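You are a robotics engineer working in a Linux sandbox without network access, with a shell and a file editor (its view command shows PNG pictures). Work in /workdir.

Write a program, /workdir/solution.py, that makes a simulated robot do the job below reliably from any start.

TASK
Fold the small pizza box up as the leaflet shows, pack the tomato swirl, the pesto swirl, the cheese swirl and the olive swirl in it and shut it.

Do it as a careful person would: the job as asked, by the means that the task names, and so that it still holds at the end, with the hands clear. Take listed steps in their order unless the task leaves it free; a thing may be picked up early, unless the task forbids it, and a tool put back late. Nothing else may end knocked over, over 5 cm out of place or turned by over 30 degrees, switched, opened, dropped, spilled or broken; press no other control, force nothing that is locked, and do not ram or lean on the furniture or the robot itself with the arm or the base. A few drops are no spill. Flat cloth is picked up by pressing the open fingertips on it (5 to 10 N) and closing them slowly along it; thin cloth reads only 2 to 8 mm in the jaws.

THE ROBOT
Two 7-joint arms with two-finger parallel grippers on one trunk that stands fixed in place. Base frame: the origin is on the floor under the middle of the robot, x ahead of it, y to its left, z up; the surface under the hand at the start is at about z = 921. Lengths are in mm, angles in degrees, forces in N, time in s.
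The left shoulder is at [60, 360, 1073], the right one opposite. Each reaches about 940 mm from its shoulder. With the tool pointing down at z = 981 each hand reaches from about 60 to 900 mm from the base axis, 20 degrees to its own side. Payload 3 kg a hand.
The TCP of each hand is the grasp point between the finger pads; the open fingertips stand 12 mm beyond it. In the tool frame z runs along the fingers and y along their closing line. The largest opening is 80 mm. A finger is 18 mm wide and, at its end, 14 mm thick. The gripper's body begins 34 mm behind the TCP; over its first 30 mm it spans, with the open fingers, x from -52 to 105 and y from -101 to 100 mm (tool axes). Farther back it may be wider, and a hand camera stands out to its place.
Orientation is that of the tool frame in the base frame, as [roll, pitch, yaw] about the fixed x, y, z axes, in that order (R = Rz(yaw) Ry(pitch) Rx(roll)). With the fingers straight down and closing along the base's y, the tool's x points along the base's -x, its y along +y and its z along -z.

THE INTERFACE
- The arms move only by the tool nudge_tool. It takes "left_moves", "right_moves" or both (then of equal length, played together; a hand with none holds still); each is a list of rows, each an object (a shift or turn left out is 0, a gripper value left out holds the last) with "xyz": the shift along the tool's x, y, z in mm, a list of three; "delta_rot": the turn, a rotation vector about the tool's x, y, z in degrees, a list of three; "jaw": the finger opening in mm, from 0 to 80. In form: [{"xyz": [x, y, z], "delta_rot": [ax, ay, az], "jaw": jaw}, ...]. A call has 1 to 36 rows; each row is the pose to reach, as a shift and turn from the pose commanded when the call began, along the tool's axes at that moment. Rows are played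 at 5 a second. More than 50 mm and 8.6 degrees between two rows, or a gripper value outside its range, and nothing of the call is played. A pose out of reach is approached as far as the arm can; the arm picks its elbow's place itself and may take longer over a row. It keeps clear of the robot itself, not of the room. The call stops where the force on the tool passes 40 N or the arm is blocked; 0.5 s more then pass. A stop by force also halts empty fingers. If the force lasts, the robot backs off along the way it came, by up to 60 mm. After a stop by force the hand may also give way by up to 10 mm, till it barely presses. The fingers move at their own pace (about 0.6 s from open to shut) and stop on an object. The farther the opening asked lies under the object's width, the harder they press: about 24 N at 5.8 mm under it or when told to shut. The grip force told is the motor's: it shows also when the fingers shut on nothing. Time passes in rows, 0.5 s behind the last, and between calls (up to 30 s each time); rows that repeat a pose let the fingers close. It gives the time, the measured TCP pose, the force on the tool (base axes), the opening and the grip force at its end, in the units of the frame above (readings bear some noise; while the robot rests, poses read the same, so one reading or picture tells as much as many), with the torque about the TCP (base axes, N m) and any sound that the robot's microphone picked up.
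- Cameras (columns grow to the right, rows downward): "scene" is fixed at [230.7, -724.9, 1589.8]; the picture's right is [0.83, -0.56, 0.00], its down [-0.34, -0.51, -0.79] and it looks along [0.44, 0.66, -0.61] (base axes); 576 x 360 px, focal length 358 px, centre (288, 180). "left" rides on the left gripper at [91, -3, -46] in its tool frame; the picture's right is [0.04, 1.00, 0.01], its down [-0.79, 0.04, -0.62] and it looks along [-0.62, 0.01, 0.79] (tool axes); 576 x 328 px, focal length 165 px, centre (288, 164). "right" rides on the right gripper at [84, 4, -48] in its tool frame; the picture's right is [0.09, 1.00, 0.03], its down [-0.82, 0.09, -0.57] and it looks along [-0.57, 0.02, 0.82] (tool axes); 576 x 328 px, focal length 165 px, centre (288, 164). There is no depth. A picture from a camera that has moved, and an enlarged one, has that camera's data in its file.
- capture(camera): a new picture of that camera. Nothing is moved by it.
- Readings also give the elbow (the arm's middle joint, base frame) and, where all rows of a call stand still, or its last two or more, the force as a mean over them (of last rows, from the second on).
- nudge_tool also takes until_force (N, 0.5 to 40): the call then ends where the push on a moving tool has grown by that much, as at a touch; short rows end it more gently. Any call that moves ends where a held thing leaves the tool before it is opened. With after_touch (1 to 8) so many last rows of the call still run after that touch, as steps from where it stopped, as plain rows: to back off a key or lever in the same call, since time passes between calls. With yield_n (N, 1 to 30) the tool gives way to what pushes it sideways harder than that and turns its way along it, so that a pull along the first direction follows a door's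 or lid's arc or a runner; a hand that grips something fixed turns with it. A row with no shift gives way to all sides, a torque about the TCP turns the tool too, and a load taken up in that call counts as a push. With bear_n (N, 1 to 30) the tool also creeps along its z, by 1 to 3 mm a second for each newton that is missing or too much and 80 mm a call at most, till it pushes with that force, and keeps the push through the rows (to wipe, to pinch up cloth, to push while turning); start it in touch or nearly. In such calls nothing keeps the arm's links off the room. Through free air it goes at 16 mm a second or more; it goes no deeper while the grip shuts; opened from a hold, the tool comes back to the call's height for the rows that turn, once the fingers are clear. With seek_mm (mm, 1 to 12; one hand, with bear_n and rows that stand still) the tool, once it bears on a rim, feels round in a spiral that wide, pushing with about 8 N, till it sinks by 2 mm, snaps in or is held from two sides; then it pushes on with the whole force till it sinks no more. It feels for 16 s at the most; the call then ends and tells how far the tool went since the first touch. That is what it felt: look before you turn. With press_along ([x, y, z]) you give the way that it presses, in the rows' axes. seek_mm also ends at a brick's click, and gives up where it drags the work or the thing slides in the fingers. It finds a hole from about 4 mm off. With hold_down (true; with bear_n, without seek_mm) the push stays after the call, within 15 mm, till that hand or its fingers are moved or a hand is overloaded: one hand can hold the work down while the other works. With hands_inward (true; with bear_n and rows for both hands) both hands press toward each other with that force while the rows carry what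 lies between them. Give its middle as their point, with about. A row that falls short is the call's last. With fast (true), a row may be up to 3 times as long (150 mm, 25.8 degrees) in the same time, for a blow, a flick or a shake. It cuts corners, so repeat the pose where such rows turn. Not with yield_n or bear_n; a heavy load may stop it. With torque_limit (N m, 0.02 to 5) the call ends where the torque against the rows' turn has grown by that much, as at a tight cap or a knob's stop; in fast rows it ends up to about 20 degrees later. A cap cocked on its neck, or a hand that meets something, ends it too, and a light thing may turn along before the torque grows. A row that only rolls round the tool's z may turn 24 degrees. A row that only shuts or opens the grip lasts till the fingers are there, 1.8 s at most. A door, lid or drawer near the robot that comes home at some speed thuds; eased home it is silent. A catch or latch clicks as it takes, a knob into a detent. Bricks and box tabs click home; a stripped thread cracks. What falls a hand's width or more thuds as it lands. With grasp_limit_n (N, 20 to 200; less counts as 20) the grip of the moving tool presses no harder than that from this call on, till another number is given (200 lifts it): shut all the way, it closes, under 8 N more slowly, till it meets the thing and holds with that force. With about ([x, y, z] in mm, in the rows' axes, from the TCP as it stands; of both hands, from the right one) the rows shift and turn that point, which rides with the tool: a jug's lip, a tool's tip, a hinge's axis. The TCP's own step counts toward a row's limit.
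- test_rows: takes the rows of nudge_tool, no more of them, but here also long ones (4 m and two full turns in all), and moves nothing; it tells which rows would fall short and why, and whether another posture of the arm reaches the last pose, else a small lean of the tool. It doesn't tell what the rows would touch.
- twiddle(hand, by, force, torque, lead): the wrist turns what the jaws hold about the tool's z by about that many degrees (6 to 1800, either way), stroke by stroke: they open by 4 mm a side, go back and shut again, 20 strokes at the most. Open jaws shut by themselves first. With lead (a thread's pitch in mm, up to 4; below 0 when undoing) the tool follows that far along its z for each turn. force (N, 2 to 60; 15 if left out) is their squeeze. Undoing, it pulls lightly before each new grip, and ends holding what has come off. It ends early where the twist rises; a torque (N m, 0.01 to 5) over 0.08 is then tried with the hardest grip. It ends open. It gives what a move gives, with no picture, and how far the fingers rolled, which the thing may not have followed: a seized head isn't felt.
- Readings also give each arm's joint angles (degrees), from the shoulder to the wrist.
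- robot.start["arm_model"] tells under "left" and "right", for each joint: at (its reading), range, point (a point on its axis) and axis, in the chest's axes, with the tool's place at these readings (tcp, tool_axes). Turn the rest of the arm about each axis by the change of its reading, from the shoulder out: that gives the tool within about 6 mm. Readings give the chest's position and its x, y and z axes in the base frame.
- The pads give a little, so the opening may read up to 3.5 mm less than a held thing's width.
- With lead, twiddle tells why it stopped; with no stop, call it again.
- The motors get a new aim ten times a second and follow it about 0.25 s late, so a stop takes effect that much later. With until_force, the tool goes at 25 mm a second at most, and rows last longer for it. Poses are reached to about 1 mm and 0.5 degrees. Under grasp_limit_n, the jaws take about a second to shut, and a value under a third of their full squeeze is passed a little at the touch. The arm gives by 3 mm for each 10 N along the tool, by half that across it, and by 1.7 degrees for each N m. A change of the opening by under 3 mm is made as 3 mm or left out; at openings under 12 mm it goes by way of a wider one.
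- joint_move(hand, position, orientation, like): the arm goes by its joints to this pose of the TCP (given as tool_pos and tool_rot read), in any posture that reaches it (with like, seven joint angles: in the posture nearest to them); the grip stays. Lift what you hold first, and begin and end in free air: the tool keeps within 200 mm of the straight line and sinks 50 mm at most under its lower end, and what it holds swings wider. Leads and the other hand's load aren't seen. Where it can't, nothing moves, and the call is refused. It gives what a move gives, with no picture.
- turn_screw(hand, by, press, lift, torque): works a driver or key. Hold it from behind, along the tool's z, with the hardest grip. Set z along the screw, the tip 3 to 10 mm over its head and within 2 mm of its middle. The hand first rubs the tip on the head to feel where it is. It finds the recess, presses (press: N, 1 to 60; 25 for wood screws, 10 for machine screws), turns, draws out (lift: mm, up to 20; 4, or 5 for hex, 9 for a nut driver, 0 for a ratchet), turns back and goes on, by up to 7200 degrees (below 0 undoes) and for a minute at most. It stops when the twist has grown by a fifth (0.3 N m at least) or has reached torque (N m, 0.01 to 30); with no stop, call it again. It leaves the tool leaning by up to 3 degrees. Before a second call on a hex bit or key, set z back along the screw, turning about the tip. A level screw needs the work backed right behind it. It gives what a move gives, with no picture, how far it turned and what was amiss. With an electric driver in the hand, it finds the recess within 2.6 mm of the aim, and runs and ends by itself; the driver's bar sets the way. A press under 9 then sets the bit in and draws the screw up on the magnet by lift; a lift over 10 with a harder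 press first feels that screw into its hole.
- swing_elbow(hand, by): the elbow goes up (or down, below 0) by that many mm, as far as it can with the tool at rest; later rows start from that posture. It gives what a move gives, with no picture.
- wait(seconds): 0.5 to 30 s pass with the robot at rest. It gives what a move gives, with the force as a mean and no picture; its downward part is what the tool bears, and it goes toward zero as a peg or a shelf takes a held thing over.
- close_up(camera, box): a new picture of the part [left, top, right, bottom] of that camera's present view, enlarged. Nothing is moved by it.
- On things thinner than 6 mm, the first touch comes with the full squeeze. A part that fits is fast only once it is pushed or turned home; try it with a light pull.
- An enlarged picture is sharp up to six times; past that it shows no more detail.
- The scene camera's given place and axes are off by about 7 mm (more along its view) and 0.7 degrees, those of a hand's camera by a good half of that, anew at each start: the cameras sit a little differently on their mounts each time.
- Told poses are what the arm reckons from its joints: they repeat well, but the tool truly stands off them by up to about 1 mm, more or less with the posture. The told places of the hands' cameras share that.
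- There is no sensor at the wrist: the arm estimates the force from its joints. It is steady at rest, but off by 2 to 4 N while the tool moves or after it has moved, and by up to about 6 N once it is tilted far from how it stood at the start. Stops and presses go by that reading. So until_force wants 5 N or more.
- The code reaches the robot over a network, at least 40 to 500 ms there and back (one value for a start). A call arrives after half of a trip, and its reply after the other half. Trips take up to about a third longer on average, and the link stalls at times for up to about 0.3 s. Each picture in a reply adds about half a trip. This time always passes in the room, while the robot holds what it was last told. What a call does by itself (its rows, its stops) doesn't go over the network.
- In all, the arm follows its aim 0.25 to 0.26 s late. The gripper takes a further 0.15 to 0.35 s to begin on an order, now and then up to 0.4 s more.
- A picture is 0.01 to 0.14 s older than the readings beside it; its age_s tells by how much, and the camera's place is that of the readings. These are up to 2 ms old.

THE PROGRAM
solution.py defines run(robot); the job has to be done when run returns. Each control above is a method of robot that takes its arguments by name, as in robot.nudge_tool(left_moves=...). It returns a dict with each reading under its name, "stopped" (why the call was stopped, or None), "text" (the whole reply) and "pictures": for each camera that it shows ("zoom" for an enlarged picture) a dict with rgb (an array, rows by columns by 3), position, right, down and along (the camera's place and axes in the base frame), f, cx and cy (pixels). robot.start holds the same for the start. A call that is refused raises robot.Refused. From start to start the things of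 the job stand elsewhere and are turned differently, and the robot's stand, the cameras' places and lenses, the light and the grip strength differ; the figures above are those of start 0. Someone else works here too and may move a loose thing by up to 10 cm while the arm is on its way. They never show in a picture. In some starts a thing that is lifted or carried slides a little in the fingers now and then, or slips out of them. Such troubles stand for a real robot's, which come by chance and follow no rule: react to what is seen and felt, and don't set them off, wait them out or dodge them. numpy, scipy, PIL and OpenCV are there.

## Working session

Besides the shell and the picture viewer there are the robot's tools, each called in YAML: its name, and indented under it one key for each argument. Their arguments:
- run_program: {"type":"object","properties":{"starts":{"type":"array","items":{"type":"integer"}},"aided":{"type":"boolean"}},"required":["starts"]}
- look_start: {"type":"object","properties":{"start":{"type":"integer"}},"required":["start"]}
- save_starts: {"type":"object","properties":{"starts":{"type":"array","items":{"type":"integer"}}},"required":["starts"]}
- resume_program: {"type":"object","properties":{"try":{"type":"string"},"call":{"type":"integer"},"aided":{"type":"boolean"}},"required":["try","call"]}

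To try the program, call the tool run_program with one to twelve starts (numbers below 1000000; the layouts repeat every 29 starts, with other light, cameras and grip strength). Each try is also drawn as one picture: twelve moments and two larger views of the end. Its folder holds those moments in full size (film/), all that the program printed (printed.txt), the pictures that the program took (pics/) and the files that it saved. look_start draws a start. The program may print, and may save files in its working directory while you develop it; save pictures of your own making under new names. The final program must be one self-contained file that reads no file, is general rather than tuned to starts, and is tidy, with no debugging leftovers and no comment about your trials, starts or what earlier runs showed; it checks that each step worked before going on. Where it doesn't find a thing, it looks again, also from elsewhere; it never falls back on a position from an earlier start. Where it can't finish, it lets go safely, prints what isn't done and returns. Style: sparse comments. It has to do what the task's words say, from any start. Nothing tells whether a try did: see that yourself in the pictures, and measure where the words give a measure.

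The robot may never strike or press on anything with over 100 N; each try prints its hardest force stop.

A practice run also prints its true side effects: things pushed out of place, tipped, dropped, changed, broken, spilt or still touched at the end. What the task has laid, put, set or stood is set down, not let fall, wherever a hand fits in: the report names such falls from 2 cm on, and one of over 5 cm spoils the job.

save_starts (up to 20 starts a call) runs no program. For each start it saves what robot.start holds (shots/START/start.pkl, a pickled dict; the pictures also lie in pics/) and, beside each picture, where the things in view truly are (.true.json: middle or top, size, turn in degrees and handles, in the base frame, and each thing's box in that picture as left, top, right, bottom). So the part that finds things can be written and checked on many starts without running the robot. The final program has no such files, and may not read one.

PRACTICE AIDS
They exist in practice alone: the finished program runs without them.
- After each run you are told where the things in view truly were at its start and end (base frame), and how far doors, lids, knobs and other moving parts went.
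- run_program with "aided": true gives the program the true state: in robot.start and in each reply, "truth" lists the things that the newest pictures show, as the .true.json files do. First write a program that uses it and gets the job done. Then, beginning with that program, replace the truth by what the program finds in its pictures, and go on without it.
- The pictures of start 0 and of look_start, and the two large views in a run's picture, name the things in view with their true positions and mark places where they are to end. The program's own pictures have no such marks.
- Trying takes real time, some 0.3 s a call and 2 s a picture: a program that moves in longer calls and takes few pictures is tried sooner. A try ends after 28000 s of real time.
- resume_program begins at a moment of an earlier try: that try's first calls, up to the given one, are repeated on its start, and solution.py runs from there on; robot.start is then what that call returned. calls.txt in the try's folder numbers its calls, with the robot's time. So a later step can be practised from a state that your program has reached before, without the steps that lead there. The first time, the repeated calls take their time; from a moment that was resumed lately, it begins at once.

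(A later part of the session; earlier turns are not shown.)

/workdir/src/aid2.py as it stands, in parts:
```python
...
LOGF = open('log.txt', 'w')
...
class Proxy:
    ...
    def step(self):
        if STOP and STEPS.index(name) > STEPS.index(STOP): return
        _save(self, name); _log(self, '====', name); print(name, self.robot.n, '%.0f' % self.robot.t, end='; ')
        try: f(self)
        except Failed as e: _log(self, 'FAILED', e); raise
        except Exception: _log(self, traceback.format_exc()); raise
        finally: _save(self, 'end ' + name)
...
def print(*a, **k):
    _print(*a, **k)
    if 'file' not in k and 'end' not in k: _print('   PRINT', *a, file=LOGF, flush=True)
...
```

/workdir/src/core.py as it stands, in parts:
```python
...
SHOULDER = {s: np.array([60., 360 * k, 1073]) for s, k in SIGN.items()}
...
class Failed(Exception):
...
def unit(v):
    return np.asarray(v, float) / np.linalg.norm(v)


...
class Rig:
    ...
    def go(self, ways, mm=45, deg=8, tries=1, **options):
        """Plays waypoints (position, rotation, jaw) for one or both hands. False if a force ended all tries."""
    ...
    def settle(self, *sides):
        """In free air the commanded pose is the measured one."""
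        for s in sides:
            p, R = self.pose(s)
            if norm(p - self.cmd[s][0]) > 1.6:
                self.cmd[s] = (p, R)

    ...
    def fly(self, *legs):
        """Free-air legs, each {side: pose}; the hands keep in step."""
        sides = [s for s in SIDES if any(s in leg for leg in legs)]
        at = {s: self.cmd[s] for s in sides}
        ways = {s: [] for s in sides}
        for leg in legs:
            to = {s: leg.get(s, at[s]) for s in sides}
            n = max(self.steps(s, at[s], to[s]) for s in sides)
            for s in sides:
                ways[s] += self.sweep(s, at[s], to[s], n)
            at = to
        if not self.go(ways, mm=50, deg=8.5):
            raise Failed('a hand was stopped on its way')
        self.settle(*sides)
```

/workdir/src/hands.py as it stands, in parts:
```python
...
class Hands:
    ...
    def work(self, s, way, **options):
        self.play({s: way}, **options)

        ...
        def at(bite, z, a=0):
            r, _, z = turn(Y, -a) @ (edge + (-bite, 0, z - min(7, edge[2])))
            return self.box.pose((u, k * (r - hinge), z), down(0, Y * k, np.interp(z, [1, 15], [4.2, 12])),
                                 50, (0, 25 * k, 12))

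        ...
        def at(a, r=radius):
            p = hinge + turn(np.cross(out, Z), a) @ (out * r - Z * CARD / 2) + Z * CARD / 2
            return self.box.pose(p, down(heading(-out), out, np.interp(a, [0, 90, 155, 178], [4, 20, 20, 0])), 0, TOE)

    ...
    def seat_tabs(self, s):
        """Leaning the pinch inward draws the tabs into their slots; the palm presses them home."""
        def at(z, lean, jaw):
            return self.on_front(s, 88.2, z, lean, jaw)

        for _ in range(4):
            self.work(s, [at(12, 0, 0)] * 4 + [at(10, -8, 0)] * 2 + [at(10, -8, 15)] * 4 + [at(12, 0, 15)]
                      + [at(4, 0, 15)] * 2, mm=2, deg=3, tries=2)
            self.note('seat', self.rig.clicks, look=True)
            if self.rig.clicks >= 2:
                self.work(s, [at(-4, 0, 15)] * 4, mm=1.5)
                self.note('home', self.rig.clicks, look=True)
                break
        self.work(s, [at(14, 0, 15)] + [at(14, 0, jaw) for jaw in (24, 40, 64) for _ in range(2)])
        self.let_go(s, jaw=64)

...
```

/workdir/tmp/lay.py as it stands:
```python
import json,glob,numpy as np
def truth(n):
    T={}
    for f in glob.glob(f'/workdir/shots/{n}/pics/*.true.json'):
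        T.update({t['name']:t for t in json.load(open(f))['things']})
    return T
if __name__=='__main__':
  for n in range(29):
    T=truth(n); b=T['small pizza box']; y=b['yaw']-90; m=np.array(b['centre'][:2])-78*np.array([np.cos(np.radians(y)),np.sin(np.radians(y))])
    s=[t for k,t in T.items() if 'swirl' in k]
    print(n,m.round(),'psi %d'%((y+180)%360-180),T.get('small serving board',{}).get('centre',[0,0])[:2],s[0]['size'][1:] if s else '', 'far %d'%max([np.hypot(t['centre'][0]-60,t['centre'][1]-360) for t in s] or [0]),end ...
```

```bash
cd /workdir && cat src/vision.py src/room.py
```

```text
# The blank, flat, in the box's frame: parent panel, a point of the crease, the way out from it, corners.
def strip(u0, v0, u1, v1=None):
    return [(u0, v0), (u0, -v0), (u1, -(v1 or v0)), (u1, v1 or v0)]


CARD = 3.2
PANELS = {
    'base': (None, (0, 0), X, strip(-91.5, 86.5, 91.5)),
    'front': ('base', (91.5, 0), X, strip(91.5, 87.5, 142.5)),
    'top': ('front', (142.5, 0), X, strip(142.5, 87.5, 149.6, 83.5)),
    'inner': ('top', (149.6, 0), X, strip(149.6, 83.5, 199.5, 81)),
    'back': ('base', (-91.5, 0), -X, strip(-91.5, 87, -142.7)),
    'lid': ('back', (-142.7, 0), -X, strip(-142.7, 82.2, -315.8)),
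    'flap': ('lid', (-315.8, 0), -X, strip(-315.8, 77, -357.5, 66))}
for _s, _k in SIGN.items():
    for _name, _parent, _at, _out, _corners in (
            ('side', 'base', (0, 86.5), Y * _k, [(88.3, 86.5), (88.3, 137.5), (-88.3, 137.5), (-88.3, 86.5)]),
            ('front ear', _s + ' side', (88.3, 0), X,
             [(88.3, 89.5), (148, 89.5), (148, 126), (128, 135.5), (88.3, 135.5)]),
            ('back ear', _s + ' side', (-88.3, 0), -X,
             [(-88.3, 89.5), (-146.3, 89.5), (-146.3, 126), (-126, 135.5), (-88.3, 135.5)]),
            ('wing', 'lid', (0, 82.2), Y * _k,
             [(-149, 82.2), (-151, 93), (-172, 113), (-196, 124.5), (-291.5, 124.5), (-308.5, 82.2)])):
        PANELS[_s + ' ' + _name] = (_parent, vec(*_at) * (1, _k), _out, np.array(_corners) * (1, _k))
CREASES = list(PANELS)[1:]
SLABS = {name: np.array([(u, v, z) for z in (0, CARD) for u, v in p[3]]) for name, p in PANELS.items()}


def folded(angles):
    """The corners of each panel with the creases at these angles."""
    place = {'base': (np.eye(3), np.zeros(3))}
    for name, a in zip(CREASES, angles):
        parent, at, out, _ = PANELS[name]
        (R, t), Q, p = place[parent], turn((out[1], -out[0], 0), a), vec(*at, CARD / 2)
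        place[name] = (R @ Q, t + R @ (p - Q @ p))
    return [SLABS[name] @ R.T + t for name, (R, t) in place.items()]


def bun(x, y, foot, width, height):
    round_ = np.arange(0, 360, 20)
    return np.vstack([np.c_[x + r * width * cos(round_), y + r * width * sin(round_), 0 * round_ + foot + z * height]
                      for z, r in ((0, .43), (.2, .485), (.45, .5), (.75, .475), (1, .39))])


def lookup(image, px, outside=0):
    flat = np.clip(px.reshape(-1, 2), -9, 9999).astype(np.float32) - .5
    n = len(flat)
    flat = np.pad(flat, ((0, 2048 - n % 2048), (0, 0))).reshape(-1, 2048, 2)
    return cv2.remap(image, flat, None, cv2.INTER_LINEAR, borderValue=outside).ravel()[:n].reshape(px.shape[:-1])


def grid(*axes):
    return np.stack(np.meshgrid(*axes, indexing='ij'), -1).reshape(-1, len(axes)).astype(float)


class View:
    """A picture, with maps of what the fingers leave open and of what is yellower than the table.

    With beyond set to the card's tint, only pastry counts as yellow.
    """

    def __init__(self, picture, table_z, side=None, hand=None, mount=np.zeros(6), beyond=0):
        self.side, self.mount = side, mount
        self.eye = vec(*picture['position'])
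        self.axes = np.array([picture[k] for k in ('right', 'down', 'along')], float)
        self.f, self.centre = picture['f'], vec(picture['cx'], picture['cy'])
        self.rgb = cv2.GaussianBlur(np.asarray(picture['rgb'], np.float32), (0, 0), .8)
        warm, blue = self.rgb[..., :2].mean(2), self.rgb[..., 2]
        self.open = np.ones(blue.shape, np.float32)
        if hand:
            p, R, jaw = hand
            for k in (1, -1):
                finger = np.vstack([grid((-13, 13), (-4, 19), (-6, 16)), grid((-18, 18), (-4, 32), (-36,))])
                self.hide(p + (finger + Y * jaw / 2) * (1, k, 1) @ R.T)
            self.open[-30:] = 0
        px = self.project(grid(np.arange(360, 900, 12), np.arange(-550, 450, 12), (table_z,)))
        px = px[lookup(self.open, px) > .99]
        tint = np.log((warm + 10) / (blue + 10))
        tints, greys = (lookup(tint, px), lookup(warm, px)) if len(px) > 50 else (tint.ravel(), warm.ravel())
        table = tints < np.percentile(tints, 25) + .15
        self.tint = tint - np.float32(np.median(tints[table]) + beyond)
        self.light = warm / np.float32(np.median(greys[table]))
        self.yellow = np.clip((self.tint - .09) / .12, 0, 1)
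        sure = (self.tint > .2) & (self.open > 0)
        self.blue = blue - warm * np.float32(np.median(blue[sure] / warm[sure]) if sure.any() else .6)

    @property
    def vote(self):
        return (2 * self.yellow - 1) * self.open

    def hide(self, body):
        cv2.fillConvexPoly(self.open, cv2.convexHull(self.project(body).astype(np.int32)), 0)

    def project(self, P, mount=None):
        m = self.mount if mount is None else mount
        q = (P - self.eye) @ (Rot.from_rotvec(m[3:], degrees=True).as_matrix() @ self.axes).T + m[:3]
        return np.where(q[..., 2:] > 8, self.centre + self.f * q[..., :2] / np.maximum(q[..., 2:], 8), -1e5)

    def outline(self, bodies):
        """Points (two corner numbers and a share) and normals on the joint outline of convex bodies."""
        found, hulls, first = [np.zeros((0, 7))], [], 0
        for px in bodies:
            if px.min() > -1e4:
                a = cv2.convexHull(px.astype(np.float32), returnPoints=False)[:, 0]
                b = np.roll(a, -1)
                d = px[b] - px[a]
                length = np.linalg.norm(d, axis=1) + 1e-9
                normal = np.c_[d[:, 1], -d[:, 0]] / length[:, None]
                hulls.append((normal, (normal * px[a]).sum(1)))
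                for i, j, n, count in zip(a, b, normal, np.minimum(np.round(length / 3), 60).astype(int)):
                    t = (np.arange(count)[:, None] + .5) / max(count, 1)
                    found.append(np.c_[np.tile((first + i, first + j, *n), (count, 1)), t, px[i] + t * (px[j] - px[i])])
            first += len(px)
        found = np.vstack(found)
        normal, px = found[:, 2:4], found[:, 5:]

        def covered(by):
            return sum((((px + by * normal) @ n.T < c).all(1) for n, c in hulls), np.zeros(len(px))) > 0

        keep = ~covered(.5) & ~covered(2) & ~covered(4) & covered(-2.5)
        keep &= (lookup(self.open, px + 4 * normal) > .99) & (lookup(self.open, px - 4 * normal) > .99)
        return found[keep, 0].astype(int), found[keep, 1].astype(int), found[keep, 4:5], normal[keep]

    def edges(self, px, normal, reach):
        """How far along each normal the yellow ends; nan where it doesn't."""
        t = np.arange(-reach - 2.5, reach + 2.6, .25)
        line = px[:, None] + t[:, None] * normal[:, None]
        across = normal[:, None, ::-1] * (1, -1)
        blue = sum(lookup(self.blue, line + k * across) for k in (-1, 0, 1))
        tint = sum(lookup(self.tint, line + k * across) for k in (-1, 0, 1)) / 3
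        inside, outside = tint[:, :-20], tint[:, 20:]
        step = (blue[:, 14:-6] - blue[:, 6:-14]) * (inside > .13) * (outside < np.minimum(.2, inside - .08))
        best = step.argmax(1)
        return np.where((step.max(1) > 0) & (best > 0) & (best < step.shape[1] - 1), t[best + 10], np.nan)

    def agreement(self, bodies):
        mask = np.zeros(self.vote.shape, np.uint8)
        for px in map(self.project, bodies):
            if px.min() > -1e4:
                cv2.fillConvexPoly(mask, cv2.convexHull((px * 8 - 4).astype(np.int32)), 1, shift=3)
        return float((self.vote * mask).sum())


def fit_outline(views, shape, guess, spread, reaches=(9, 6, 4, 2.5, 2.5), mounts=lambda q, view: None):
    """Fits shape(q) to the yellow outline. Gives q, its errors and, per view, the share of outline that matches."""
    guess, spread = np.append(guess, 0), np.append(spread, .4)
    q, free = guess.copy(), np.flatnonzero(spread)
    for reach in reaches:
        bodies = shape(q[:-1])
        cuts = np.cumsum([len(b) for b in bodies])[:-1]
        nudged = [q] + [q + .01 * spread * (np.arange(len(q)) == i) for i in free[:-1]]
        corners = [np.vstack(shape(p[:-1])) for p in nudged]
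        rows, gaps, match = [], [], []
        for view in views:
            px = np.array([view.project(c, mounts(p, view)) for c, p in zip(corners, nudged)])
            i, j, t, normal = view.outline(np.split(px[0], cuts))
            px = px[:, i] + t * (px[:, j] - px[:, i])
            gap = view.edges(px[0], normal, reach) - q[-1]
            ok = np.isfinite(gap)
            rows.append(np.c_[((px[1:] - px[0]) * normal).sum(2).T * 100, np.full(len(i), spread[-1])][ok])
            gaps.append(gap[ok])
            match.append((np.abs(gap[ok]) < 1.5).sum() / max(len(gap), 20))
        J, gap, prior = np.vstack(rows), np.concatenate(gaps), (guess - q)[free] / spread[free]
        step = np.zeros(len(free))
        for width in np.geomspace(reach, max(.6, reach / 6), 6):
            W = J.T / (1 + ((gap - J @ step) / width) ** 2)
            H = W @ J + np.eye(len(free))
            step = np.linalg.solve(H, W @ gap + prior)
        q[free] += step * spread[free]
    error = np.zeros(len(q))
    error[free] = np.sqrt(np.diag(np.linalg.inv(H))) * spread[free]
    return q[:-1], error[:-1], np.array(match)


def best_place(views, bodies, z, xs, ys, yaws):
    """The place at which most of the box falls on yellow."""
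    spots = np.vstack([(b[:len(b) // 2] - b.mean(0)) * k + b.mean(0) for b in bodies for k in (.8, .4)])
    shifts = grid(xs, ys, (z,))
    score = np.array([sum(lookup(v.vote, v.project(shifts[:, None] + spots @ turn(Z, yaw).T)).mean(1) for v in views)
                      for yaw in yaws])
    i, j = np.unravel_index(score.argmax(), score.shape)
    return Frame(shifts[j], yaws[i])


def mean_seen(views, image, P, least=1):
    """The mean of a map over the views that show each point; 0 where too few do."""
    seen = [(lookup(v.open, v.project(P)) > .99, lookup(image(v).astype(np.float32), v.project(P))) for v in views]
    count = sum(ok for ok, _ in seen)
    return sum(ok * value for ok, value in seen) / np.maximum(count, 1) * (count >= least)


def find_table_edge(views, z):
    """The near edge, as a frame whose x points onto the table."""
    lines, ys = grid(np.arange(120, 440, 4), np.arange(-12, 12.1, .75)), np.arange(-600, 500, 12)
    P = np.stack(np.broadcast_arrays(lines[:, :1] - ys * np.tan(np.radians(lines[:, 1:])), ys, z), -1)
    score = 0
    for v in views:
        on, off = v.project(P + 7 * X), v.project(P - 7 * X)
        inside = lookup(v.light, on)
        plain = (lookup(v.vote, on) < -.5) & (lookup(v.vote, off) < 0) & (inside > .65)
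        score += (np.clip(inside - lookup(v.light, off), 0, .25) * plain).sum(1)
    x, yaw = lines[score.argmax()]
    return Frame((x, 0, z), yaw)


def find_posts(views, edge):
    """Spots where something dark stands on the table."""
    P = edge.world(grid(np.arange(60, 620, 10), np.arange(-760, 100, 10), (0,)))
    dark = [mean_seen(views, lambda v: v.light < .68, P + Z * h, 2) for h in (25, 45, 65)]
    return P[np.mean(dark, axis=0) > .7, :2]


def find_swirls(views, edge, count):
    """Rough middles of round orange things with no orange about them."""
    xs, ys = np.arange(0, 580, 4), np.arange(-500, 660, 4)
    P = edge.world(grid(xs, ys, (25,))).reshape(len(xs), len(ys), 3)
    orange = mean_seen(views, lambda v: v.yellow, P).astype(np.float32)
    r = np.hypot(*np.mgrid[-12:13, -12:13]) * 4
    disc, ring = r < 21, (r > 35) & (r < 48)
    score = cv2.filter2D(orange, -1, disc / disc.sum() - ring / ring.sum())
    found = []
    while len(found) < count and score.max() > .45:
        found.append(P[np.unravel_index(score.argmax(), score.shape)])
        score[np.linalg.norm(P - found[-1], axis=2) < 42] = 0
    return np.reshape(found, (-1, 3))


def mirrored(*points):
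    return np.array([(u, v * k) for u, v in points for k in (1, -1)], float)


RIM = mirrored((201, 0), (199, 81), (148, 130), (75, 137), (0, 137), (-75, 137), (-146, 130),
               (-200, 124), (-250, 124), (-292, 124), (-357, 66), (-357, 0))
LID_RIM = mirrored((93, 0), *[(u, 88) for u in range(-320, 100, 59)])
WING_RIM = np.vstack([LID_RIM, mirrored((-196, 124), (-252, 130), (-292, 124), (-357, 66), (-365, 0))])
PRESS_SPOTS = mirrored((174, 50), (116, 112), (60, 112), (0, 112), (-60, 112), (-116, 112),
                       (-215, 103), (-272, 103), (-336, 40))

# For each stage: the box's turn, its rim, what must lie on the table, and where each wrist has to go.
STAGES = {
    'tray': (-36, RIM, mirrored((0, 160), (-92, 87)),
             [(135, 125), (110, 80), (0, 60)], [(255, -14), (0, -160), (-135, -125), (135, -125)]),
    'wings': (-45, WING_RIM, [(-378, -19), (-252, -145)], [(-390, 0), (-252, 150), (-50, 88)], [(-252, -150)]),
    'pack': (-45, LID_RIM, mirrored((-140, 87)), mirrored((33, 33), (-33, 33)), [(0, -100)]),
    'lid': (-45, LID_RIM, [(-232, -87)], [(-470, 12), (-390, 0), (-5, 30)], [(237, 0), (175, -87), (-115, -87)])}


def placed(places, points):
    """Points of the box's frame for each of many places (x, y, yaw)."""
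    (u, v), (x, y, yaw) = np.transpose(points), places.T[:, :, None]
    return np.stack([x + u * cos(yaw) - v * sin(yaw), y + u * sin(yaw) + v * cos(yaw)], -1)


def distance(P, p):
    return np.linalg.norm(P[..., :2] - p[:2], axis=-1)


def short(of, values):
    return np.maximum(0, of - values).max(-1)


class Room:
    """Where on the table the box and the hands can go."""

    def __init__(self, edge, posts, board):
        self.edge, self.posts, self.board = edge, cKDTree(np.vstack([posts, (0, -2000)])), board

    def depth(self, P):
        return (P[..., :2] - self.edge.o[:2]) @ self.edge.R[:2, 0]

    def clearance(self, P):
        return np.min([distance(P, self.board) - 145, self.posts.query(P)[0] - 20, (580 - self.depth(P)) / 2,
                       P[..., 0] - 20, *[distance(P, SHOULDER[s]) - 95 for s in SIDES]], axis=0)

    def ease(self, s, P):
        """By how much a hand there is within its reach and clear of what stands about."""
        d = distance(P, SHOULDER[s])
        return np.min([760 - d, d - 255, self.posts.query(P)[0] - 135, 520 - self.depth(P)], axis=0)

    def stage(self, name, near=None):
        yaw, rim, borne, *wrists = STAGES[name]
        places = grid(np.arange(340, 720, 10), np.arange(-380, 80, 10), np.arange(-9, 10, 3) + yaw)
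        gaps = self.clearance(placed(places, rim))
        cost = short(30, gaps) + 2 * short(0, gaps) + 3 * short(20, self.depth(placed(places, borne)))
        for s, points in zip(SIDES, wrists):
            ease = self.ease(s, placed(places, points))
            cost += 3 * short(10, ease) + .1 * short(50, ease)
        cost += np.abs(places[:, 2] - yaw) + .03 * distance(places, vec(520, -90))
        if near:
            cost += .3 * distance(places, near.o) + 1.1 * np.abs(places[:, 2] - near.yaw)
        x, y, yaw = places[cost.argmin()]
        return Frame((x, y, 0), yaw)

    def route(self, start, goal):
        """Places (x, y, yaw) through which the flat blank can slide."""
        shape = (31, 37, 36)
        places = grid(260 + 20 * np.arange(31), 20 * np.arange(37) - 520, goal.yaw + 10 * np.arange(36))
        middles = places[:, :2].copy()
        places[:, :2] = placed(places, [(78, 0)])[:, 0]
        rim = placed(places, RIM)
        cost = (1 + short(35, self.clearance(rim)) ** 1.5 / 20 + short(0, self.depth(rim)) / 150
                + short(90, self.depth(middles)[:, None]) / 3
                + sum(short(60, self.ease(s, rim).max(1, keepdims=True) - 60) for s in SIDES) / 30)
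        cells = np.indices(shape).reshape(3, -1)
        a, b, weights = [], [], []
        for step in grid(*[(-1, 0, 1)] * 3).astype(int)[14:]:
            to = cells + step[:, None]
            ok = ((to[:2] >= 0) & (to[:2] < np.array(shape)[:2, None])).all(0)
            a.append(np.flatnonzero(ok))
            b.append(np.ravel_multi_index(to[:, ok], shape, mode='wrap'))
            weights.append((cost[a[-1]] + cost[b[-1]]) * norm(step * (1, 1, 1.7)))
        graph = coo_matrix((np.concatenate(weights), (np.concatenate(a), np.concatenate(b))), (len(cost),) * 2)
        first, last = ((distance(middles, f.world((-78, 0, 0))) + 9 * np.abs(wrap(places[:, 2] - f.yaw))).argmin()
                       for f in (start, goal))
        onward = dijkstra(graph, directed=False, indices=last, return_predecessors=True)[1]
        nodes = [first]
        while nodes[-1] != last:
            nodes.append(onward[nodes[-1]])
        way = np.vstack([(*start.o[:2], start.yaw), places[nodes[1:-1]], (*goal.o[:2], goal.yaw)])
        way[:, 2] = np.unwrap(way[:, 2], period=360)
        way[1:-1] = gaussian_filter1d(way, .8, axis=0, mode='nearest')[1:-1]
        return way

    def stroke(self, way):
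        """The two spots to press on that carry the blank farthest along a route, and how far."""
        P = placed(way[:9], PRESS_SPOTS)
        left, right = ((self.ease(s, P) > 0) & (self.depth(P) > 25) for s in SIDES)
        apart = P[:, :, None] - P[:, None]
        span = np.linalg.norm(apart[0], axis=-1)
        good = left[:, :, None] & right[:, None] & (apart[..., 1] > 170) & (span > 200)
        count = np.cumprod(good, axis=0).sum(0)
        pair = np.unravel_index((count + np.minimum(span, 340) / 130 * (count > 1)).argmax(), span.shape)
        return PRESS_SPOTS[list(pair)], count[pair]
```

```bash
cd /workdir && cat src/aid2.py src/clash.py dbg.sh lg.sh mk.sh tmp/f3.py tmp/x4.py; ls runs | tail -20
```

```text
import pickle, time, base64, traceback
np.set_printoptions(precision=1, suppress=True, linewidth=250)
PIV = {'back wall': (0, 91.6), 'front wall': (0, -91.6), 'left side': (-86.5, 0), 'right side': (86.5, 0)}
TN = {'front': 'front wall', 'top': 'wall top', 'inner': 'inner wall', 'back': 'back wall', 'lid': 'lid', 'flap': 'lid flap'}
for _s in SIDES:
    TN.update({_s + ' side': OTHER[_s] + ' side', _s + ' front ear': OTHER[_s] + ' front ear', _s + ' back ear': OTHER[_s] + ' back ear', _s + ' wing': OTHER[_s] + ' lid wing'})
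AB = {c: (''.join(w[0] for w in c.split()) if ' ' in c else c) for c in CREASES}
LOGF = open('log.txt', 'w')
RESUME = None
def things(r):
    t = r.get('truth') or []
    if isinstance(t, dict): t = t.get('things', t)
    return {x['name'].replace('small pizza box ', ''): x for x in t}
class Proxy:
    def __init__(s, robot):
        s.r, s.n, s.start, s.Refused, s.T, s.fresh, s.t, s.shots = robot, 0, robot.start, robot.Refused, things(robot.start), {}, robot.start['time_s'], []
        s.last = robot.start
    def __getattr__(s, name):
        f = getattr(s.r, name)
        def call(**k):
            try: r = f(**k)
            except s.Refused as e:
                print(s.n, 'REFUSED', e, file=LOGF, flush=True); raise
            s.n += 1; s.t = r.get('time_s', s.t)
            if name in ('capture', 'close_up'):
                s.T.update(things(r)); s.fresh.update(things(r))
                s.shots.append((s.n, k['camera'], {x: s.last[x] for x in s.last if 'tool' in x or 'opening' in x}, things(r)))
            else:
                s.fresh = {}; s.last = r
                extra = [l for l in r['text'].split('\n') if l.strip() and not l.startswith(('left_', 'right_', 'chest', 'time_s', 'stopped'))]
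                if r['stopped'] or extra: print(s.n, '   !', r['stopped'], *extra, file=LOGF, flush=True)
            return r
        return call
def _log(self, *a): print(self.robot.n, '%.0f' % self.robot.t, *a, file=LOGF, flush=True)
def _tframe(T):
    if 'small pizza box' not in T: return None
    b = T['small pizza box']; A = [(0, 0)]; B = [b['centre'][:2]]
    for n, p in PIV.items():
        if n in T: A.append(p); B.append(T[n]['pivot'][:2])
    A = np.array(A, float); B = np.array(B, float); a = A - A.mean(0); c = B - B.mean(0)
    yaw = np.degrees(np.arctan2((a[:, 0] * c[:, 1] - a[:, 1] * c[:, 0]).sum(), (a * c).sum())) if len(A) > 3 else b['yaw']
    return Frame(np.append(B.mean(0) - turn(Z, yaw)[:2, :2] @ A.mean(0), b['foot_top_z'][0]), wrap(yaw - 90))
def _state(self, box=None):
    T = self.robot.fresh; f = _tframe(T); box = box or self.box
    return ('true-est %s %.1f%s' % (box.local(f.o), wrap(f.yaw - box.yaw), ' tilt %s' % T['small pizza box']['tilt'] if T['small pizza box'].get('tilt') else '') if f else '')
def _note(self, tag, *a, look=False):
    g = self.rig; more = []
    if look and LOOKS:
        self.robot.capture(camera='scene'); T = self.robot.fresh
        more = ['|', _state(self)] + ['%s %.0f' % (AB[c], T[TN[c]]['now']) for c in CREASES if TN[c] in T and abs(T[TN[c]]['now']) > 1.5]
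    _log(self, '  ', tag, *[np.round(np.array(x, float), 1) for x in a], *[f"| {s[0]} {self.box.local(g.spot(s))} F {(g.force(s) @ self.box.R).round()} j{g.last[s + '_opening']}" for s in SIDES if self.box.local(g.spot(s))[2] < 110], *more)
def _seen(self, found, moved):
    m, f, A = found; T = self.robot.fresh
    _log(self, ' SEEN %.2f' % m, f.o, '%.1f' % f.yaw, _state(self, f),
         *['%s%s %.0f%s' % ('*' * (c in moved), AB[c], A[c], '/%.0f' % T[TN[c]]['now'] if TN[c] in T else '') for c in CREASES
           if c in moved or (abs(A[c] - T[TN[c]]['now']) > 4 if TN[c] in T else not T and A[c] > 8)])
Hands.note = _note; Job.seen = _seen
STATES = []
def _save(self, tag):
    STATES.append((self.robot.n, tag, dict(box=(self.box.o, self.box.yaw), angles=dict(self.angles), mounts=dict(self.mounts), card_tint=dict(self.card_tint),
        room=self.room and ((self.room.edge.o, self.room.edge.yaw), self.room.posts.data[:-1], self.room.board), focus=self.focus, doubt=self.doubt, kept=list(self.kept))))
    pickle.dump((STATES, self.robot.shots), open('states.pkl', 'wb'))
_attempt = Job.attempt
def _att(self, move, *args, **k):
    _save(self, move.__name__)
    _log(self, '>>', move.__name__, *[a if isinstance(a, str) else '%.0f' % a for a in args if np.isscalar(a)], *list(k.get('expect') or ())[:1])
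    return _attempt(self, move, *args, **k)
Job.attempt = _att
_init = Job.__init__
def _ini(self, robot):
    _init(self, Proxy(robot)); Job.me = self
    if RESUME:
        n, step, d = pickle.loads(base64.b64decode(RESUME)); self.robot.n = n
        d['box'] = Frame(*d['box']); r = d['room']; d['room'] = r and Room(Frame(*r[0]), r[1], r[2]); self.__dict__.update(d)
        for name in STEPS[:STEPS.index(step)]: setattr(self, name, lambda: None)
Job.__init__ = _ini
STEPS = ['lay_out', 'fold_sides', 'fold_ears', 'fold_front', 'fold_lid', 'pack', 'shut']
STOP = None; LOOKS = True
def _wrap(name):
    f = getattr(Job, name)
    def step(self):
        if STOP and STEPS.index(name) > STEPS.index(STOP): return
        _save(self, name); _log(self, '====', name); print(name, self.robot.n, '%.0f' % self.robot.t, end='; ')
        try: f(self)
        except Failed as e: _log(self, 'FAILED', e); raise
        except Exception: _log(self, traceback.format_exc()); raise
        finally: _save(self, 'end ' + name)
    setattr(Job, name, step)
for _n in STEPS: _wrap(_n)
_print = print
def print(*a, **k):
    _print(*a, **k)
    if 'file' not in k and 'end' not in k: _print('   PRINT', *a, file=LOGF, flush=True)
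def zoom(self, p, cam='scene', mm=260):
    c = self.robot.capture(camera=cam)['pictures'][cam] if cam != 'scene' or not hasattr(self, '_sc') else self._sc
    if cam == 'scene': self._sc = c
    q = self.box.world(p) - c['position']; z = q @ c['along']; w = min(570, mm * c['f'] / z); H = 2 * c['cy']; h = w * H / 576
    u = np.clip([c['cx'] + c['f'] * (q @ c['right']) / z, c['cy'] + c['f'] * (q @ c['down']) / z], [w / 2, h / 2], [576 - w / 2, H - h / 2])
    self.robot.close_up(camera=cam, box=[int(u[0] - w / 2), int(u[1] - h / 2), int(u[0] + w / 2), int(u[1] + h / 2)])

BOXES = [((-9, -14, -6), (9, 14, 12)), ((-11, -26, -34), (11, 26, -6)), ((-23, -100, -60), (23, 100, -34)), ((-31, -102, -104), (31, 102, -60)),
         ((-57, -25, -92), (-22, 25, -48)), ((22, -12, -95), (92, 12, -60)), ((85, -24, -85), (108, 24, -44)), ((-47, -47, -200), (47, 47, -104))]
def _pts():
    out = []
    for lo, hi in BOXES:
        ax = [np.linspace(a, b, int((b - a) / 12) + 2) for a, b in zip(lo, hi)]
        G = np.stack(np.meshgrid(*ax), -1).reshape(-1, 3)
        out.append(G[((G == lo) | (G == hi)).sum(1) >= 2])
    return np.vstack(out)
HPTS = _pts()
def hand_gap(a, b):
    best = 1e9
    for (p, R), (q, Q) in ((a[:2], b[:2]), (b[:2], a[:2])):
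        P = (HPTS @ R.T + p - q) @ Q
        for lo, hi in BOXES:
            d = np.maximum(np.array(lo) - P, P - np.array(hi))
            best = min(best, (np.linalg.norm(np.maximum(d, 0), axis=1) + np.minimum(d.max(1), 0)).min())
    return best
def arm_pts(s, p, R):
    S = vec(60, 360 * SIGN[s], 1073); z = R[:, 2]; top = p - 207 * z
    t = S - top; t = unit(t - z * (t @ z)); w = top + 88 * t
    d = norm(w - S); e = unit(w - S); a = (326.6**2 - 392.8**2 + d * d) / (2 * d); up = unit(Z - e * e[2])
    el = S + e * a + up * np.sqrt(max(0, 326.6**2 - a * a))
    lat = np.cross(z, t); f = unit(el - w)
    sp = [(w + f * r + lat * l, k) for r, l, k in ((0, 78, 52), (50, 75, 48), (100, 65, 45), (150, 45, 48), (200, 15, 58), (260, 0, 58), (320, 0, 62), (390, 0, 75), (0, 0, 50))]
    sp += [((w + top) / 2 - 25 * z, 52), (top - 35 * z, 48), (top + 20 * z, 46), (p - 130 * z, 48)]
    return np.array([c for c, k in sp]), np.array([k for c, k in sp]), d
def arm_gap(a, b):
    (A, ra, d), (B, rb, e) = arm_pts('left', *a[:2]), arm_pts('right', *b[:2])
    best = (np.linalg.norm(A[:, None] - B[None], axis=2) - ra[:, None] - rb[None]).min()
    for C, r, (p, R) in ((A, ra, b[:2]), (B, rb, a[:2])):
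        P = (C - p) @ R
        for lo, hi in BOXES:
            best = min(best, (np.linalg.norm(np.maximum(np.maximum(np.array(lo) - P, P - np.array(hi)), 0), axis=1) - r).min())
    return best, max(d, e)
WORST = {}
_go = Rig.go
def _checked(self, ways, mm=45, deg=8, **o):
    W = {s: self.dense(s, ways[s], mm, deg) if s in ways else [self.cmd[s]] for s in SIDES}
    n = max(len(w) for w in W.values()); G = []
    for i in range(0, n):
        a, b = (W[s][min(i, len(W[s]) - 1)] for s in SIDES)
        j7 = max(abs(self.wound(s, *x[:2])[0] - heading(x[0] - SHOULDER[s]) + 45 * SIGN[s]) for s, x in zip(SIDES, (a, b)))
        G.append((hand_gap(a, b) if norm(a[0] - b[0]) < 330 else 99, *arm_gap(a, b), j7, min((HPTS[HPTS[:, 2] < -30] @ x[1][2]).min() + x[0][2] for x in (a, b)), min(x[0][2] + 12 * x[1][2, 2] - np.abs(x[1][2, :2]) @ (9, 13.5 + (x[2] or 0 if len(x) > 2 else 0) / 2) for x in (a, b))))
    G = np.array(G)
    for k, v in dict(hand=G[:, 0].min(), arm=G[:, 1].min(), reach=-G[:, 2].max(), j7=-G[:, 3].max(), low=G[:, 4].min(), tip=G[:, 5].min()).items(): WORST[k] = min(WORST.get(k, 1e9), v)
    if not getattr(self.robot, 'fake', 0) and (G[:, 0].min() < 5 or G[:, 1].min() < 20 or G[:, 3].max() > 160): print('   !! hand %.0f arm %.0f j7 %.0f t %s' % (G[:, 0].min(), G[:, 1].min(), G[:, 3].max(), self.last.get('time_s')))
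    return _go(self, ways, mm, deg, **o)
Rig.go = _checked
#!/bin/bash
# dbg.sh [stop_step|-] [run_dir call step]
cd /workdir
cat src/core.py src/vision.py src/room.py src/hands.py src/job.py src/aid2.py > solution.py
if [ -n "$1" ] && [ "$1" != "-" ]; then echo "STOP = '$1'" >> solution.py; fi
if [ -n "$2" ]; then python3 - "$2" "$3" "$4" >> solution.py <<'PY'
import sys,pickle,base64,glob
S,_=pickle.load(open(glob.glob(f'runs/{sys.argv[1]}*/states.pkl')[0],'rb'))
n=int(sys.argv[2]); d=[s for s in S if s[0]<=n][-1]
print('RESUME = %r'%base64.b64encode(pickle.dumps((n,sys.argv[3],d[2]))))
print('state from',d[0],d[1],file=sys.stderr)
PY
fi
[ -n "$EXTRA" ] && cat $EXTRA >> solution.py
python3 -m py_compile solution.py
#!/bin/bash
# lg.sh [run-prefix] : compact log
cd /workdir; d=$(ls -d runs/${1}* | tail -1); echo $d
sed -E 's/ +/ /g; s/\[ /[/g; s/ \]/]/g; s/\. / /g; s/\.\]/]/g; s/ \(the readings are from after the stop\)//; s/; the commanded pose is now the measured one//; s/true-est/d/' $d/log.txt | cut -c1-${2:-260}
#!/bin/bash
cd /workdir; cat "$@" > solution.py; python3 -m py_compile solution.py
exec(open('/workdir/tmp/f2.py').read())
RO=pickle.load(open('/workdir/tmp/rooms.pkl','rb'))
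def room(n): e,p,b,s=RO[n]; return Room(Frame(*e),p,b)
if __name__=='__main__':
    for n in map(int,sys.argv[2:]): print(n); whole(room(n),int(sys.argv[1]))

def run(robot):
    self = Job(robot)
    try: self.tilt('left', -240, 82.2, 42.3, 0)
    except Failed: print(self.rig.last['text']); zoom(self,(-240,0,150),mm=800)
051_start2928
052_start20
053_start1
053_start26
054_start1
055_start1
056_start1
057_start1
058_start1
059_start1
060_start1
061_start1
062_start1
063_start1
064_start1
065_start1
066_start1
067_start1
068_start1
069_start1
```

```bash
cd /workdir && ls runs/068_start1 runs/069_start1; head -5 runs/068_start1/calls.txt; cat runs/069_start1/printed.txt | cut -c1-400; cat tmp/f2.py; ./lg.sh 068 | tail -30
```

```text
runs/068_start1:
calls.txt
film
film.png
log.txt
pics
printed.txt
solution.py
states.pkl

runs/069_start1:
calls.txt
film
film.png
log.txt
pics
printed.txt
solution.py
1 2.0 s nudge_tool
2 2.1 s capture
3 2.2 s capture
4 4.6 s nudge_tool
5 4.7 s capture
time_s: 604.9
left_tool_pos: [459.2, 117.6, 943.5]
left_tool_rot: [179.7, 13.7, 45.3]
left_force: [0.4, 3.7, 19.3]
left_moment: [-0.05, -0.16, -0.02]
left_opening: 0.0
left_gripper_force: 30.0
left_joint angles: [11.2, -0.5, 16.6, 139.4, 18.5, 46.4, -120.3]
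left_elbow: [130.0, 321.9, 1390.0]
right_tool_pos: [328.1, -14.1, 1013.7]
right_tool_rot: [168.6, 0.0, 135.4]
right_force: [-3.0, -9.3, 2.4]
right_moment: [-0.02, 0.65, 0.02]
right_opening: 50.6
right_gripper_force: 4.2
right_joint angles: [-23.0, -61.8, 70.0, 146.3, 65.4, 67.9, 51.7]
right_elbow: [-154.1, -185.0, 1247.1]
right hand out of reach, approached as far as the arm can: row 6 (row 6: the arm would meet the other arm; short by 12.0 mm and 0.0 degrees)
right joints allow a turn about the tool's z of: [70.0, 0.0]
chest position: [-0.4, -0.1, 1073.1]
chest axes: [[1.0, 0.0, 0.0004], [0.0, 1.0, 0.0002], [-0.0004, -0.0002, 1.0]]
stops so far: 3, the hardest at 43 N
import pickle,sys,time; sys.path.insert(0,'/workdir/tmp')
from lay import truth
for f in ['core','vision','room','hands','job','clash']: exec(open(f'/workdir/src/{f}.py').read())
np.set_printoptions(precision=0,suppress=True,linewidth=200)
class Fake:
    fake=1
    def __init__(self):
        self.start=pickle.load(open('/workdir/shots/26/start.pkl','rb')); self.r=dict(self.start); self.t=0
        self.P={s:(vec(*self.r[s+'_tool_pos']),Rot.from_euler('xyz',self.r[s+'_tool_rot'],degrees=True).as_matrix()) for s in SIDES}
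    def wait(self,seconds): self.t+=seconds; return self.r
    def nudge_tool(self,**k):
        for s in SIDES:
            self.r[s+'_opening']=3
            if s+'_moves' in k:
                m=k[s+'_moves']; p,R=self.P[s]; n=len(m)
                WORST['near']=min(WORST.get('near',999),*[distance(p+R@r['xyz'],SHOULDER[s]) for r in m])
                self.P[s]=(p+R@m[-1]['xyz'],R@Rot.from_rotvec(m[-1]['delta_rot'],degrees=True).as_matrix())
                self.r[s+'_tool_pos']=self.P[s][0]; self.r[s+'_tool_rot']=Rot.from_matrix(self.P[s][1]).as_euler('xyz',degrees=True)
        self.t+=n*.2+.8; self.r['text']=''
        return self.r
Hands.note=lambda *a,**k:None
LOG=[]
def fake_attempt(self,move,*args,expect=None):
    WORST.clear(); t=self.robot.t; move(*args); self.angles.update(expect or {}); self.travel(self.viewpoints())
    LOG.append((move.__name__+' '+(list(expect)[0] if expect else ''),dict(WORST),self.robot.t-t))
    if move.__name__=='roll_front': self.rig.clicks=2
Job.attempt=fake_attempt; Job.look=lambda self:None
def whole(room,verbose=0):
    j=Job(Fake()); j.room=room; j.kept=[.6]; g=room.stage('tray'); j.box=Frame((*g.o[:2],921),g.yaw); j.focus=-20; j.travel(j.viewpoints()); LOG.clear()
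    j.fold_sides(); j.fold_ears(); j.fold_front(); j.fold_lid(); j.shut()
    for n,w,t in LOG:
        bad=[k+' %.0f'%abs(w[k]) *1 if k in('reach','j7') else k+' %.0f'%w[k] for k,lim in dict(hand=8,arm=30,reach=-705,j7=-158,near=252).items() if w[k]<lim or verbose]
        if bad: print('   ',n,*bad,'t %.0f'%t if verbose else '')
def room_of(n):
    T=truth(n); st=pickle.load(open(f'/workdir/shots/{n}/start.pkl','rb')); z=T['small pizza box']['foot_top_z'][0]
    E=find_table_edge([View(st['pictures']['scene'],z)],z); S=np.array([t['centre'] for k,t in T.items() if 'swirl' in k])
    tw=T.get('pop-up socket tower',{}).get('centre') or E.world((420,E.local(S.mean(0))[1]-730,0))
    b=T['small pizza box']
    return Room(E,np.array([vec(*tw[:2])+42*vec(cos(a),sin(a)) for a in range(0,360,30)]),S.mean(0)),Frame(b['centre'],wrap(b['yaw']-90))
235 550 shut | l [-83.7 -0.5 46.9] F [0 1 10] j59.2 | r [87.7 -14 16.6] F [-1 -0 4] j9.2 | d [-0.7 -1 -0.2] 0.3 front 90 top 70 inner 110 ls 92 lfe 90 lbe 101 rs 92 rfe 90 rbe 98
237 ! None heard: click, click
238 558 seat 2.0 | r [88.2 -13.9 8.3] F [1 -5 11] j14.6 | d [-0.8 -0.2 -0.2] 0.1 front 90 top 80 inner 99 ls 91 lfe 90 lbe 98 rs 91 rfe 90 rbe 95
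240 561 home 2.0 | r [88.8 -13.6 7.2] F [-0 -6 29] j14.6 | d [-0.8 -0.2 -0.2] 0.1 front 89 top 91 inner 88 ls 91 lfe 90 lbe 98 rs 91 rfe 90 rbe 95
246 570 SEEN 0.84 [462.3 -50.8 926.2] -35.8 d [0.4 -0.4 -0.2] 0.2 *front 89/89 *top 78/91 *inner 96/88 *ls 91/91 *lfe 88/90 *rs 93/91 *rfe 88/90
246 570 ==== fold_lid
246 570 >> carry left
255 589 SEEN 0.99 [559.9 -120.3 926.2] -44.8 d [0.7 0.5 -0.2] 0.2 top 78/91
255 589 >> tilt left -240 82 42 0 left wing
260 603 bite | l [-238.5 95.5 5.2] F [-2 6 19] j0.0 | r [-239.5 -97.2 16.8] F [3 -6 -0] j50.4
 PRINT A move failed: the right hand fell short of its pose
262 605 failed | l [-238.5 95.9 5.9] F [-1 6 19] j0.0 | r [-239.3 -84.6 78] F [3 -8 4] j50.6 | d [2.1 8 -0.2] 0.3 tilt 19 ls 90 lbe 98 lw 17 rs 91 rbe 95 rw 5
266 615 SEEN 1.00 [561 -119.6 926.2] -44.8 d [0.7 0.7 -0.2] 0.0 top 78/91 *lw 1/1
266 615 >> tilt left -240 82 42 0 left wing
271 629 bite | l [-239 95 5.2] F [-1 4 20] j0.0 | r [-239.2 -97.2 18.6] F [4 -8 2] j50.4
 PRINT A move failed: the right hand fell short of its pose
273 631 failed | l [-238.8 95.3 5.6] F [-2 5 20] j0.0 | r [-238.9 -85 76.8] F [4 -9 4] j50.8 | d [1.6 8 -0.2] 0.1 tilt 19 ls 90 lbe 98 lw 19 rs 91 rbe 95 rw 4
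277 639 SEEN 0.98 [561.3 -119.2 926.2] -44.9 d [0.6 0.4 -0.2] 0.1 top 78/91 *lw 2/3
277 639 >> tilt left -240 82 42 0 left wing
282 654 bite | l [-238.5 95.7 5.1] F [-2 2 22] j0.0 | r [-240.2 -97.1 17] F [2 -7 2] j50.4
 PRINT A move failed: the right hand fell short of its pose
284 655 failed | l [-238.4 96 5.5] F [-1 3 21] j0.0 | r [-240.1 -85.5 74.5] F [3 -7 3] j50.4 | d [1.9 7.7 -0.2] 0.3 tilt 19 ls 90 lbe 98 lw 19 rs 91 rbe 95 rw 3
288 664 SEEN 0.99 [561.6 -119 926.2] -44.9 d [0.4 0.7 -0.2] 0.5 top 78/91 *lw 2/4
288 664 >> tilt left -240 82 42 0 left wing
293 678 bite | l [-239.2 95.5 5.1] F [-3 4 17] j0.0 | r [-239.7 -96.8 17.9] F [4 -7 1] j50.6
 PRINT A move failed: the right hand fell short of its pose
295 680 failed | l [-239.2 95.8 5.5] F [-4 4 18] j0.0 | r [-239.2 -84.4 76.8] F [3 -6 2] j50.4 | d [2 8.5 -0.2] 0.2 tilt 20 ls 90 lbe 98 lw 19 rs 91 rbe 95 rw 3
299 689 SEEN 0.99 [562.4 -118.6 926.2] -45.0 d [0.3 0.5 -0.2] 0.2 top 78/91 *lw 4/5
299 689 FAILED the left wing will not come off the table
 PRINT Stopped: the left wing will not come off the table Not done: the wings and flap, packing the swirls, shutting the lid.
```

```bash
cd /workdir && python3 - <<'E'
import re
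p='src/core.py'; s=open(p).read()
s=s.replace("""            raise Failed('a hand was stopped on its way')
        self.settle(*sides)
""","""            raise Failed('a hand was stopped on its way')
        for s in sides:
            across = unit(np.cross(Z, self.cmd[s][0] - SHOULDER[s]))
            if abs((self.last[s + '_elbow'] - SHOULDER[s]) @ across) > 90:
                self.last = self.robot.swing_elbow(hand=s, by=250)
        self.settle(*sides)
""")
s=s.replace('''"""Free-air legs, each {side: pose}; the hands keep in step."""''','''"""Free-air legs, each {side: pose}; the hands keep in step and the elbows end up high."""''')
open(p,'w').write(s)
p='src/aid2.py'; s=open(p).read()
s=s.replace("""not l.startswith(('left_', 'right_', 'chest', 'time_s', 'stopped'))]""","""not l.startswith(('left_', 'right_', 'chest', 'time_s', 'stopped', 'stops so far')) and 'joints allow' not in l]
                if name == 'swing_elbow': print(s.n, '   elbow', k['hand'], np.array(prev[k['hand'] + '_joint angles']).round(), np.array(r[k['hand'] + '_joint angles']).round(), r[k['hand'] + '_elbow'], file=LOGF, flush=True)""")
s=s.replace("s.fresh = {}; s.last = r","s.fresh = {}; prev = s.last; s.last = r")
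open(p,'w').write(s)
p='src/hands.py'; s=open(p).read()
s=s.replace("self.work(s, [at(-4, 0, 15)] * 4, mm=1.5)","self.rig.go({s: [at(-4, 0, 15)] * 4}, mm=1.5)")
open(p,'w').write(s)
E
./dbg.sh fold_lid 068_start1 255 fold_lid
```

```text
state from 255 tilt
```

resume_program:
  try: "068_start1"
  call: 255
  aided: true

```text
start 1: the program ran to its end; ended at 693 s after 46 calls; force stops 0; side effects: none; picture: runs/070_start1/film.png
truly, at the start (base frame, mm): small pizza box middle [556.0, -290.0, 927.0], turned -44.0 degrees; tomato swirl middle [664.0, 213.0, 951.0], turned -161.0 degrees; small pizza box inside top [557.0, -289.0, 929.0], turned -44.0 degrees; pesto swirl middle [732.0, 266.0, 951.0], turned 15.0 degrees; cheese swirl middle [648.0, 313.0, 951.0], turned 91.0 degrees; olive swirl middle [705.0, 378.0, 951.0], turned 15.0 degrees; small serving board middle [693.0, 294.0, 932.0], turned -153.0 degrees; small pizza box back wall middle [638.0, -206.0, 927.0], turned to -0.0 degrees (shut 90.0, open 0.0); small pizza box right side middle [636.0, -369.0, 927.0], turned to 0.0 degrees (shut 90.0, open 0.0); small pizza box right back ear middle [717.0, -285.0, 927.0], turned to 0.0 degrees (shut 90.0, open 0.0); small pizza box left side middle [475.0, -212.0, 927.0], turned to 0.0 degrees (shut 90.0, open 0.0); small pizza box left back ear middle [557.0, -129.0, 927.0], turned to 0.0 degrees (shut 90.0, open 0.0); small pizza box front wall middle [474.0, -374.0, 927.0], turned to -0.0 degrees (shut 90.0, open 0.0); small pizza box right front ear middle [554.0, -453.0, 927.0], turned to -0.0 degrees (shut 90.0, open 0.0); small pizza box lid middle [716.0, -126.0, 927.0], turned to 0.0 degrees (shut 90.0, open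 0.0); pop-up socket tower middle [637.0, -544.0, 990.0], slid to 160.0 (shut 0.0, open -6.0)
truly, at the end (base frame, mm): small pizza box middle [561.0, -119.0, 927.0], turned 45.0 degrees; tomato swirl middle [664.0, 213.0, 951.0], turned -161.0 degrees; small pizza box inside top [560.0, -118.0, 929.0], turned 45.0 degrees; pesto swirl middle [732.0, 266.0, 951.0], turned 15.0 degrees; cheese swirl middle [648.0, 313.0, 951.0], turned 91.0 degrees; olive swirl middle [705.0, 378.0, 951.0], turned 15.0 degrees; small pizza box right lid wing middle [469.0, 118.0, 929.0], turned to 5.1 degrees (shut 90.0, open 0.0); small pizza box right back ear middle [543.0, -18.0, 953.0], turned to 97.6 degrees (shut 90.0, open 0.0); small pizza box left lid wing middle [325.0, -26.0, 928.0], turned to 1.1 degrees (shut 90.0, open 0.0); small pizza box left back ear middle [459.0, -99.0, 952.0], turned to 95.2 degrees (shut 90.0, open 0.0); small pizza box lid middle [399.0, 44.0, 927.0], turned to 0.1 degrees (shut 90.0, open 0.0); small pizza box back wall middle [478.0, -36.0, 927.0], turned to -0.1 degrees (shut 90.0, open 0.0); small pizza box right side middle [622.0, -58.0, 953.0], turned to 90.4 degrees (shut 90.0, open 0.0); small pizza box lid flap middle [324.0, 120.0, 927.0], turned to 0.1 degrees (shut 90.0, open 0.0); small pizza box left side middle [499.0, -180.0, 953.0], turned to 90.6 degrees (shut 90.0, open 0.0); small pizza box wall top middle [623.0, -182.0, 978.0], turned to 91.1 degrees (shut 90.0, open 0.0)
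truly, parts that move: small pizza box back wall turns from 90 (shut) to 0 (open) degrees: -0 at the start, -0.5 to -0 on the way, -0.1 at the end; small pizza box right side turns from 90 (shut) to 0 (open) degrees: 0 at the start, 0 to 90.4 on the way, 90.4 at the end; small pizza box right back ear turns from 90 (shut) to 0 (open) degrees: 0 at the start, 0 to 97.7 on the way, 97.6 at the end; small pizza box left side turns from 90 (shut) to 0 (open) degrees: 0 at the start, 0 to 90.7 on the way, 90.6 at the end; small pizza box left back ear turns from 90 (shut) to 0 (open) degrees: 0 at the start, 0 to 95.2 on the way, 95.2 at the end; small pizza box front wall turns from 90 (shut) to 0 (open) degrees: -0 at the start, -0 to -0 on the way, -0 at the end; small pizza box right front ear turns from 90 (shut) to 0 (open) degrees: -0 at the start, -0 to -0 on the way, -0 at the end; small pizza box lid turns from 90 (shut) to 0 (open) degrees: 0 at the start, -0.4 to 0.4 on the way, 0.1 at the end
fold_lid 255 590; A move failed: the right hand fell short of its pose
A move failed: the right hand fell short of its pose
A move failed: the right hand fell short of its pose
A move failed: the right hand fell short of its pose
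Stopped: the left wing will not come off the table. Not done: the wings and flap, packing the swirls, shutting the lid.
```

```bash
cd /workdir && ./lg.sh
```

```text
runs/070_start1
255 590 ==== fold_lid
255 590 >> tilt left -240 82 42 0 left wing
257 elbow right [-19 -64 67 149 63 71 53] [25 -26 29 154 17 42 85] [-26.0, -357.1, 1388.0]
257 ! None right hand out of reach, approached as far as the arm can: row 1
261 605 bite | l [-239.5 94.5 5.2] F [-4 3 19] j0.0 | r [-239.7 -97.6 17.4] F [4 -6 4] j50.2
262 ! None right hand out of reach, approached as far as the arm can: row 6 (row 6: the arm would meet the other arm; short by 12.0 mm and 0.0 degrees)
 PRINT A move failed: the right hand fell short of its pose
263 607 failed | l [-239.4 94.8 5.6] F [-4 5 18] j0.0 | r [-239.6 -85.6 75.7] F [4 -8 6] j50.8 | d [1.6 7 -0.2] 0.1 tilt 19 ls 90 lbe 98 lw 18 rs 91 rbe 95 rw 5
267 616 SEEN 1.00 [560.5 -120 926.2] -44.7 d [0.5 0.8 -0.2] 0.3 top 78/91 *lw 2/3
267 616 >> tilt left -240 82 42 0 left wing
272 630 bite | l [-239.2 95.5 5.3] F [-1 3 18] j0.0 | r [-240 -97.3 17] F [5 -8 1] j50.6
273 ! None right hand out of reach, approached as far as the arm can: row 6 (row 6: the arm would meet the other arm; short by 11.0 mm and 0.0 degrees)
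 PRINT A move failed: the right hand fell short of its pose
274 632 failed | l [-239.1 95.7 5.7] F [-1 3 19] j0.0 | r [-239.5 -85.1 76.8] F [1 -8 2] j50.8 | d [1.7 7.6 -0.2] 0.1 tilt 20 ls 90 lbe 98 lw 18 rs 91 rbe 95 rw 4
278 640 SEEN 0.99 [560.6 -119.3 926.2] -44.9 d [0.6 0.7 -0.2] 0.4 top 78/91 *lw 3/4
278 640 >> tilt left -240 82 42 0 left wing
283 654 bite | l [-238 95.6 5.2] F [-4 4 18] j0.0 | r [-239.9 -97.2 17.3] F [4 -4 1] j50.4
284 ! None right hand out of reach, approached as far as the arm can: row 6 (row 6: the arm would meet the other arm; short by 12.0 mm and 0.0 degrees)
 PRINT A move failed: the right hand fell short of its pose
285 656 failed | l [-238 95.8 5.6] F [-4 4 19] j0.0 | r [-239.8 -85.3 75] F [4 -8 5] j50.8 | d [1.5 7.1 -0.2] -0.0 tilt 19 ls 90 lbe 98 lw 19 rs 91 rbe 95 rw 3
289 666 SEEN 0.99 [560.4 -119.4 926.2] -45.2 d [0.2 0.6 -0.2] 0.3 top 79/91 *lw 3/5
289 666 >> tilt left -240 82 42 0 left wing
294 680 bite | l [-238 95.1 5.2] F [-4 5 18] j0.0 | r [-240.3 -97.1 17.5] F [3 -4 1] j50.6
295 ! None right hand out of reach, approached as far as the arm can: row 6 (row 6: the arm would meet the other arm; short by 13.0 mm and 0.0 degrees)
 PRINT A move failed: the right hand fell short of its pose
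296 682 failed | l [-238 95.3 5.6] F [-3 5 18] j0.0 | r [-240.6 -85.4 74.3] F [2 -6 3] j50.8 | d [0.9 6.9 -0.2] -0.0 tilt 19 ls 90 lbe 98 lw 19 rs 91 rbe 95 rw 3
300 691 SEEN 0.98 [559.8 -119.1 926.2] -45.5 d [0.5 0.7 -0.2] 0.3 top 78/91 *lw 4/5
300 691 FAILED the left wing will not come off the table
 PRINT Stopped: the left wing will not come off the table Not done: the wings and flap, packing the swirls, shutting the lid.
```

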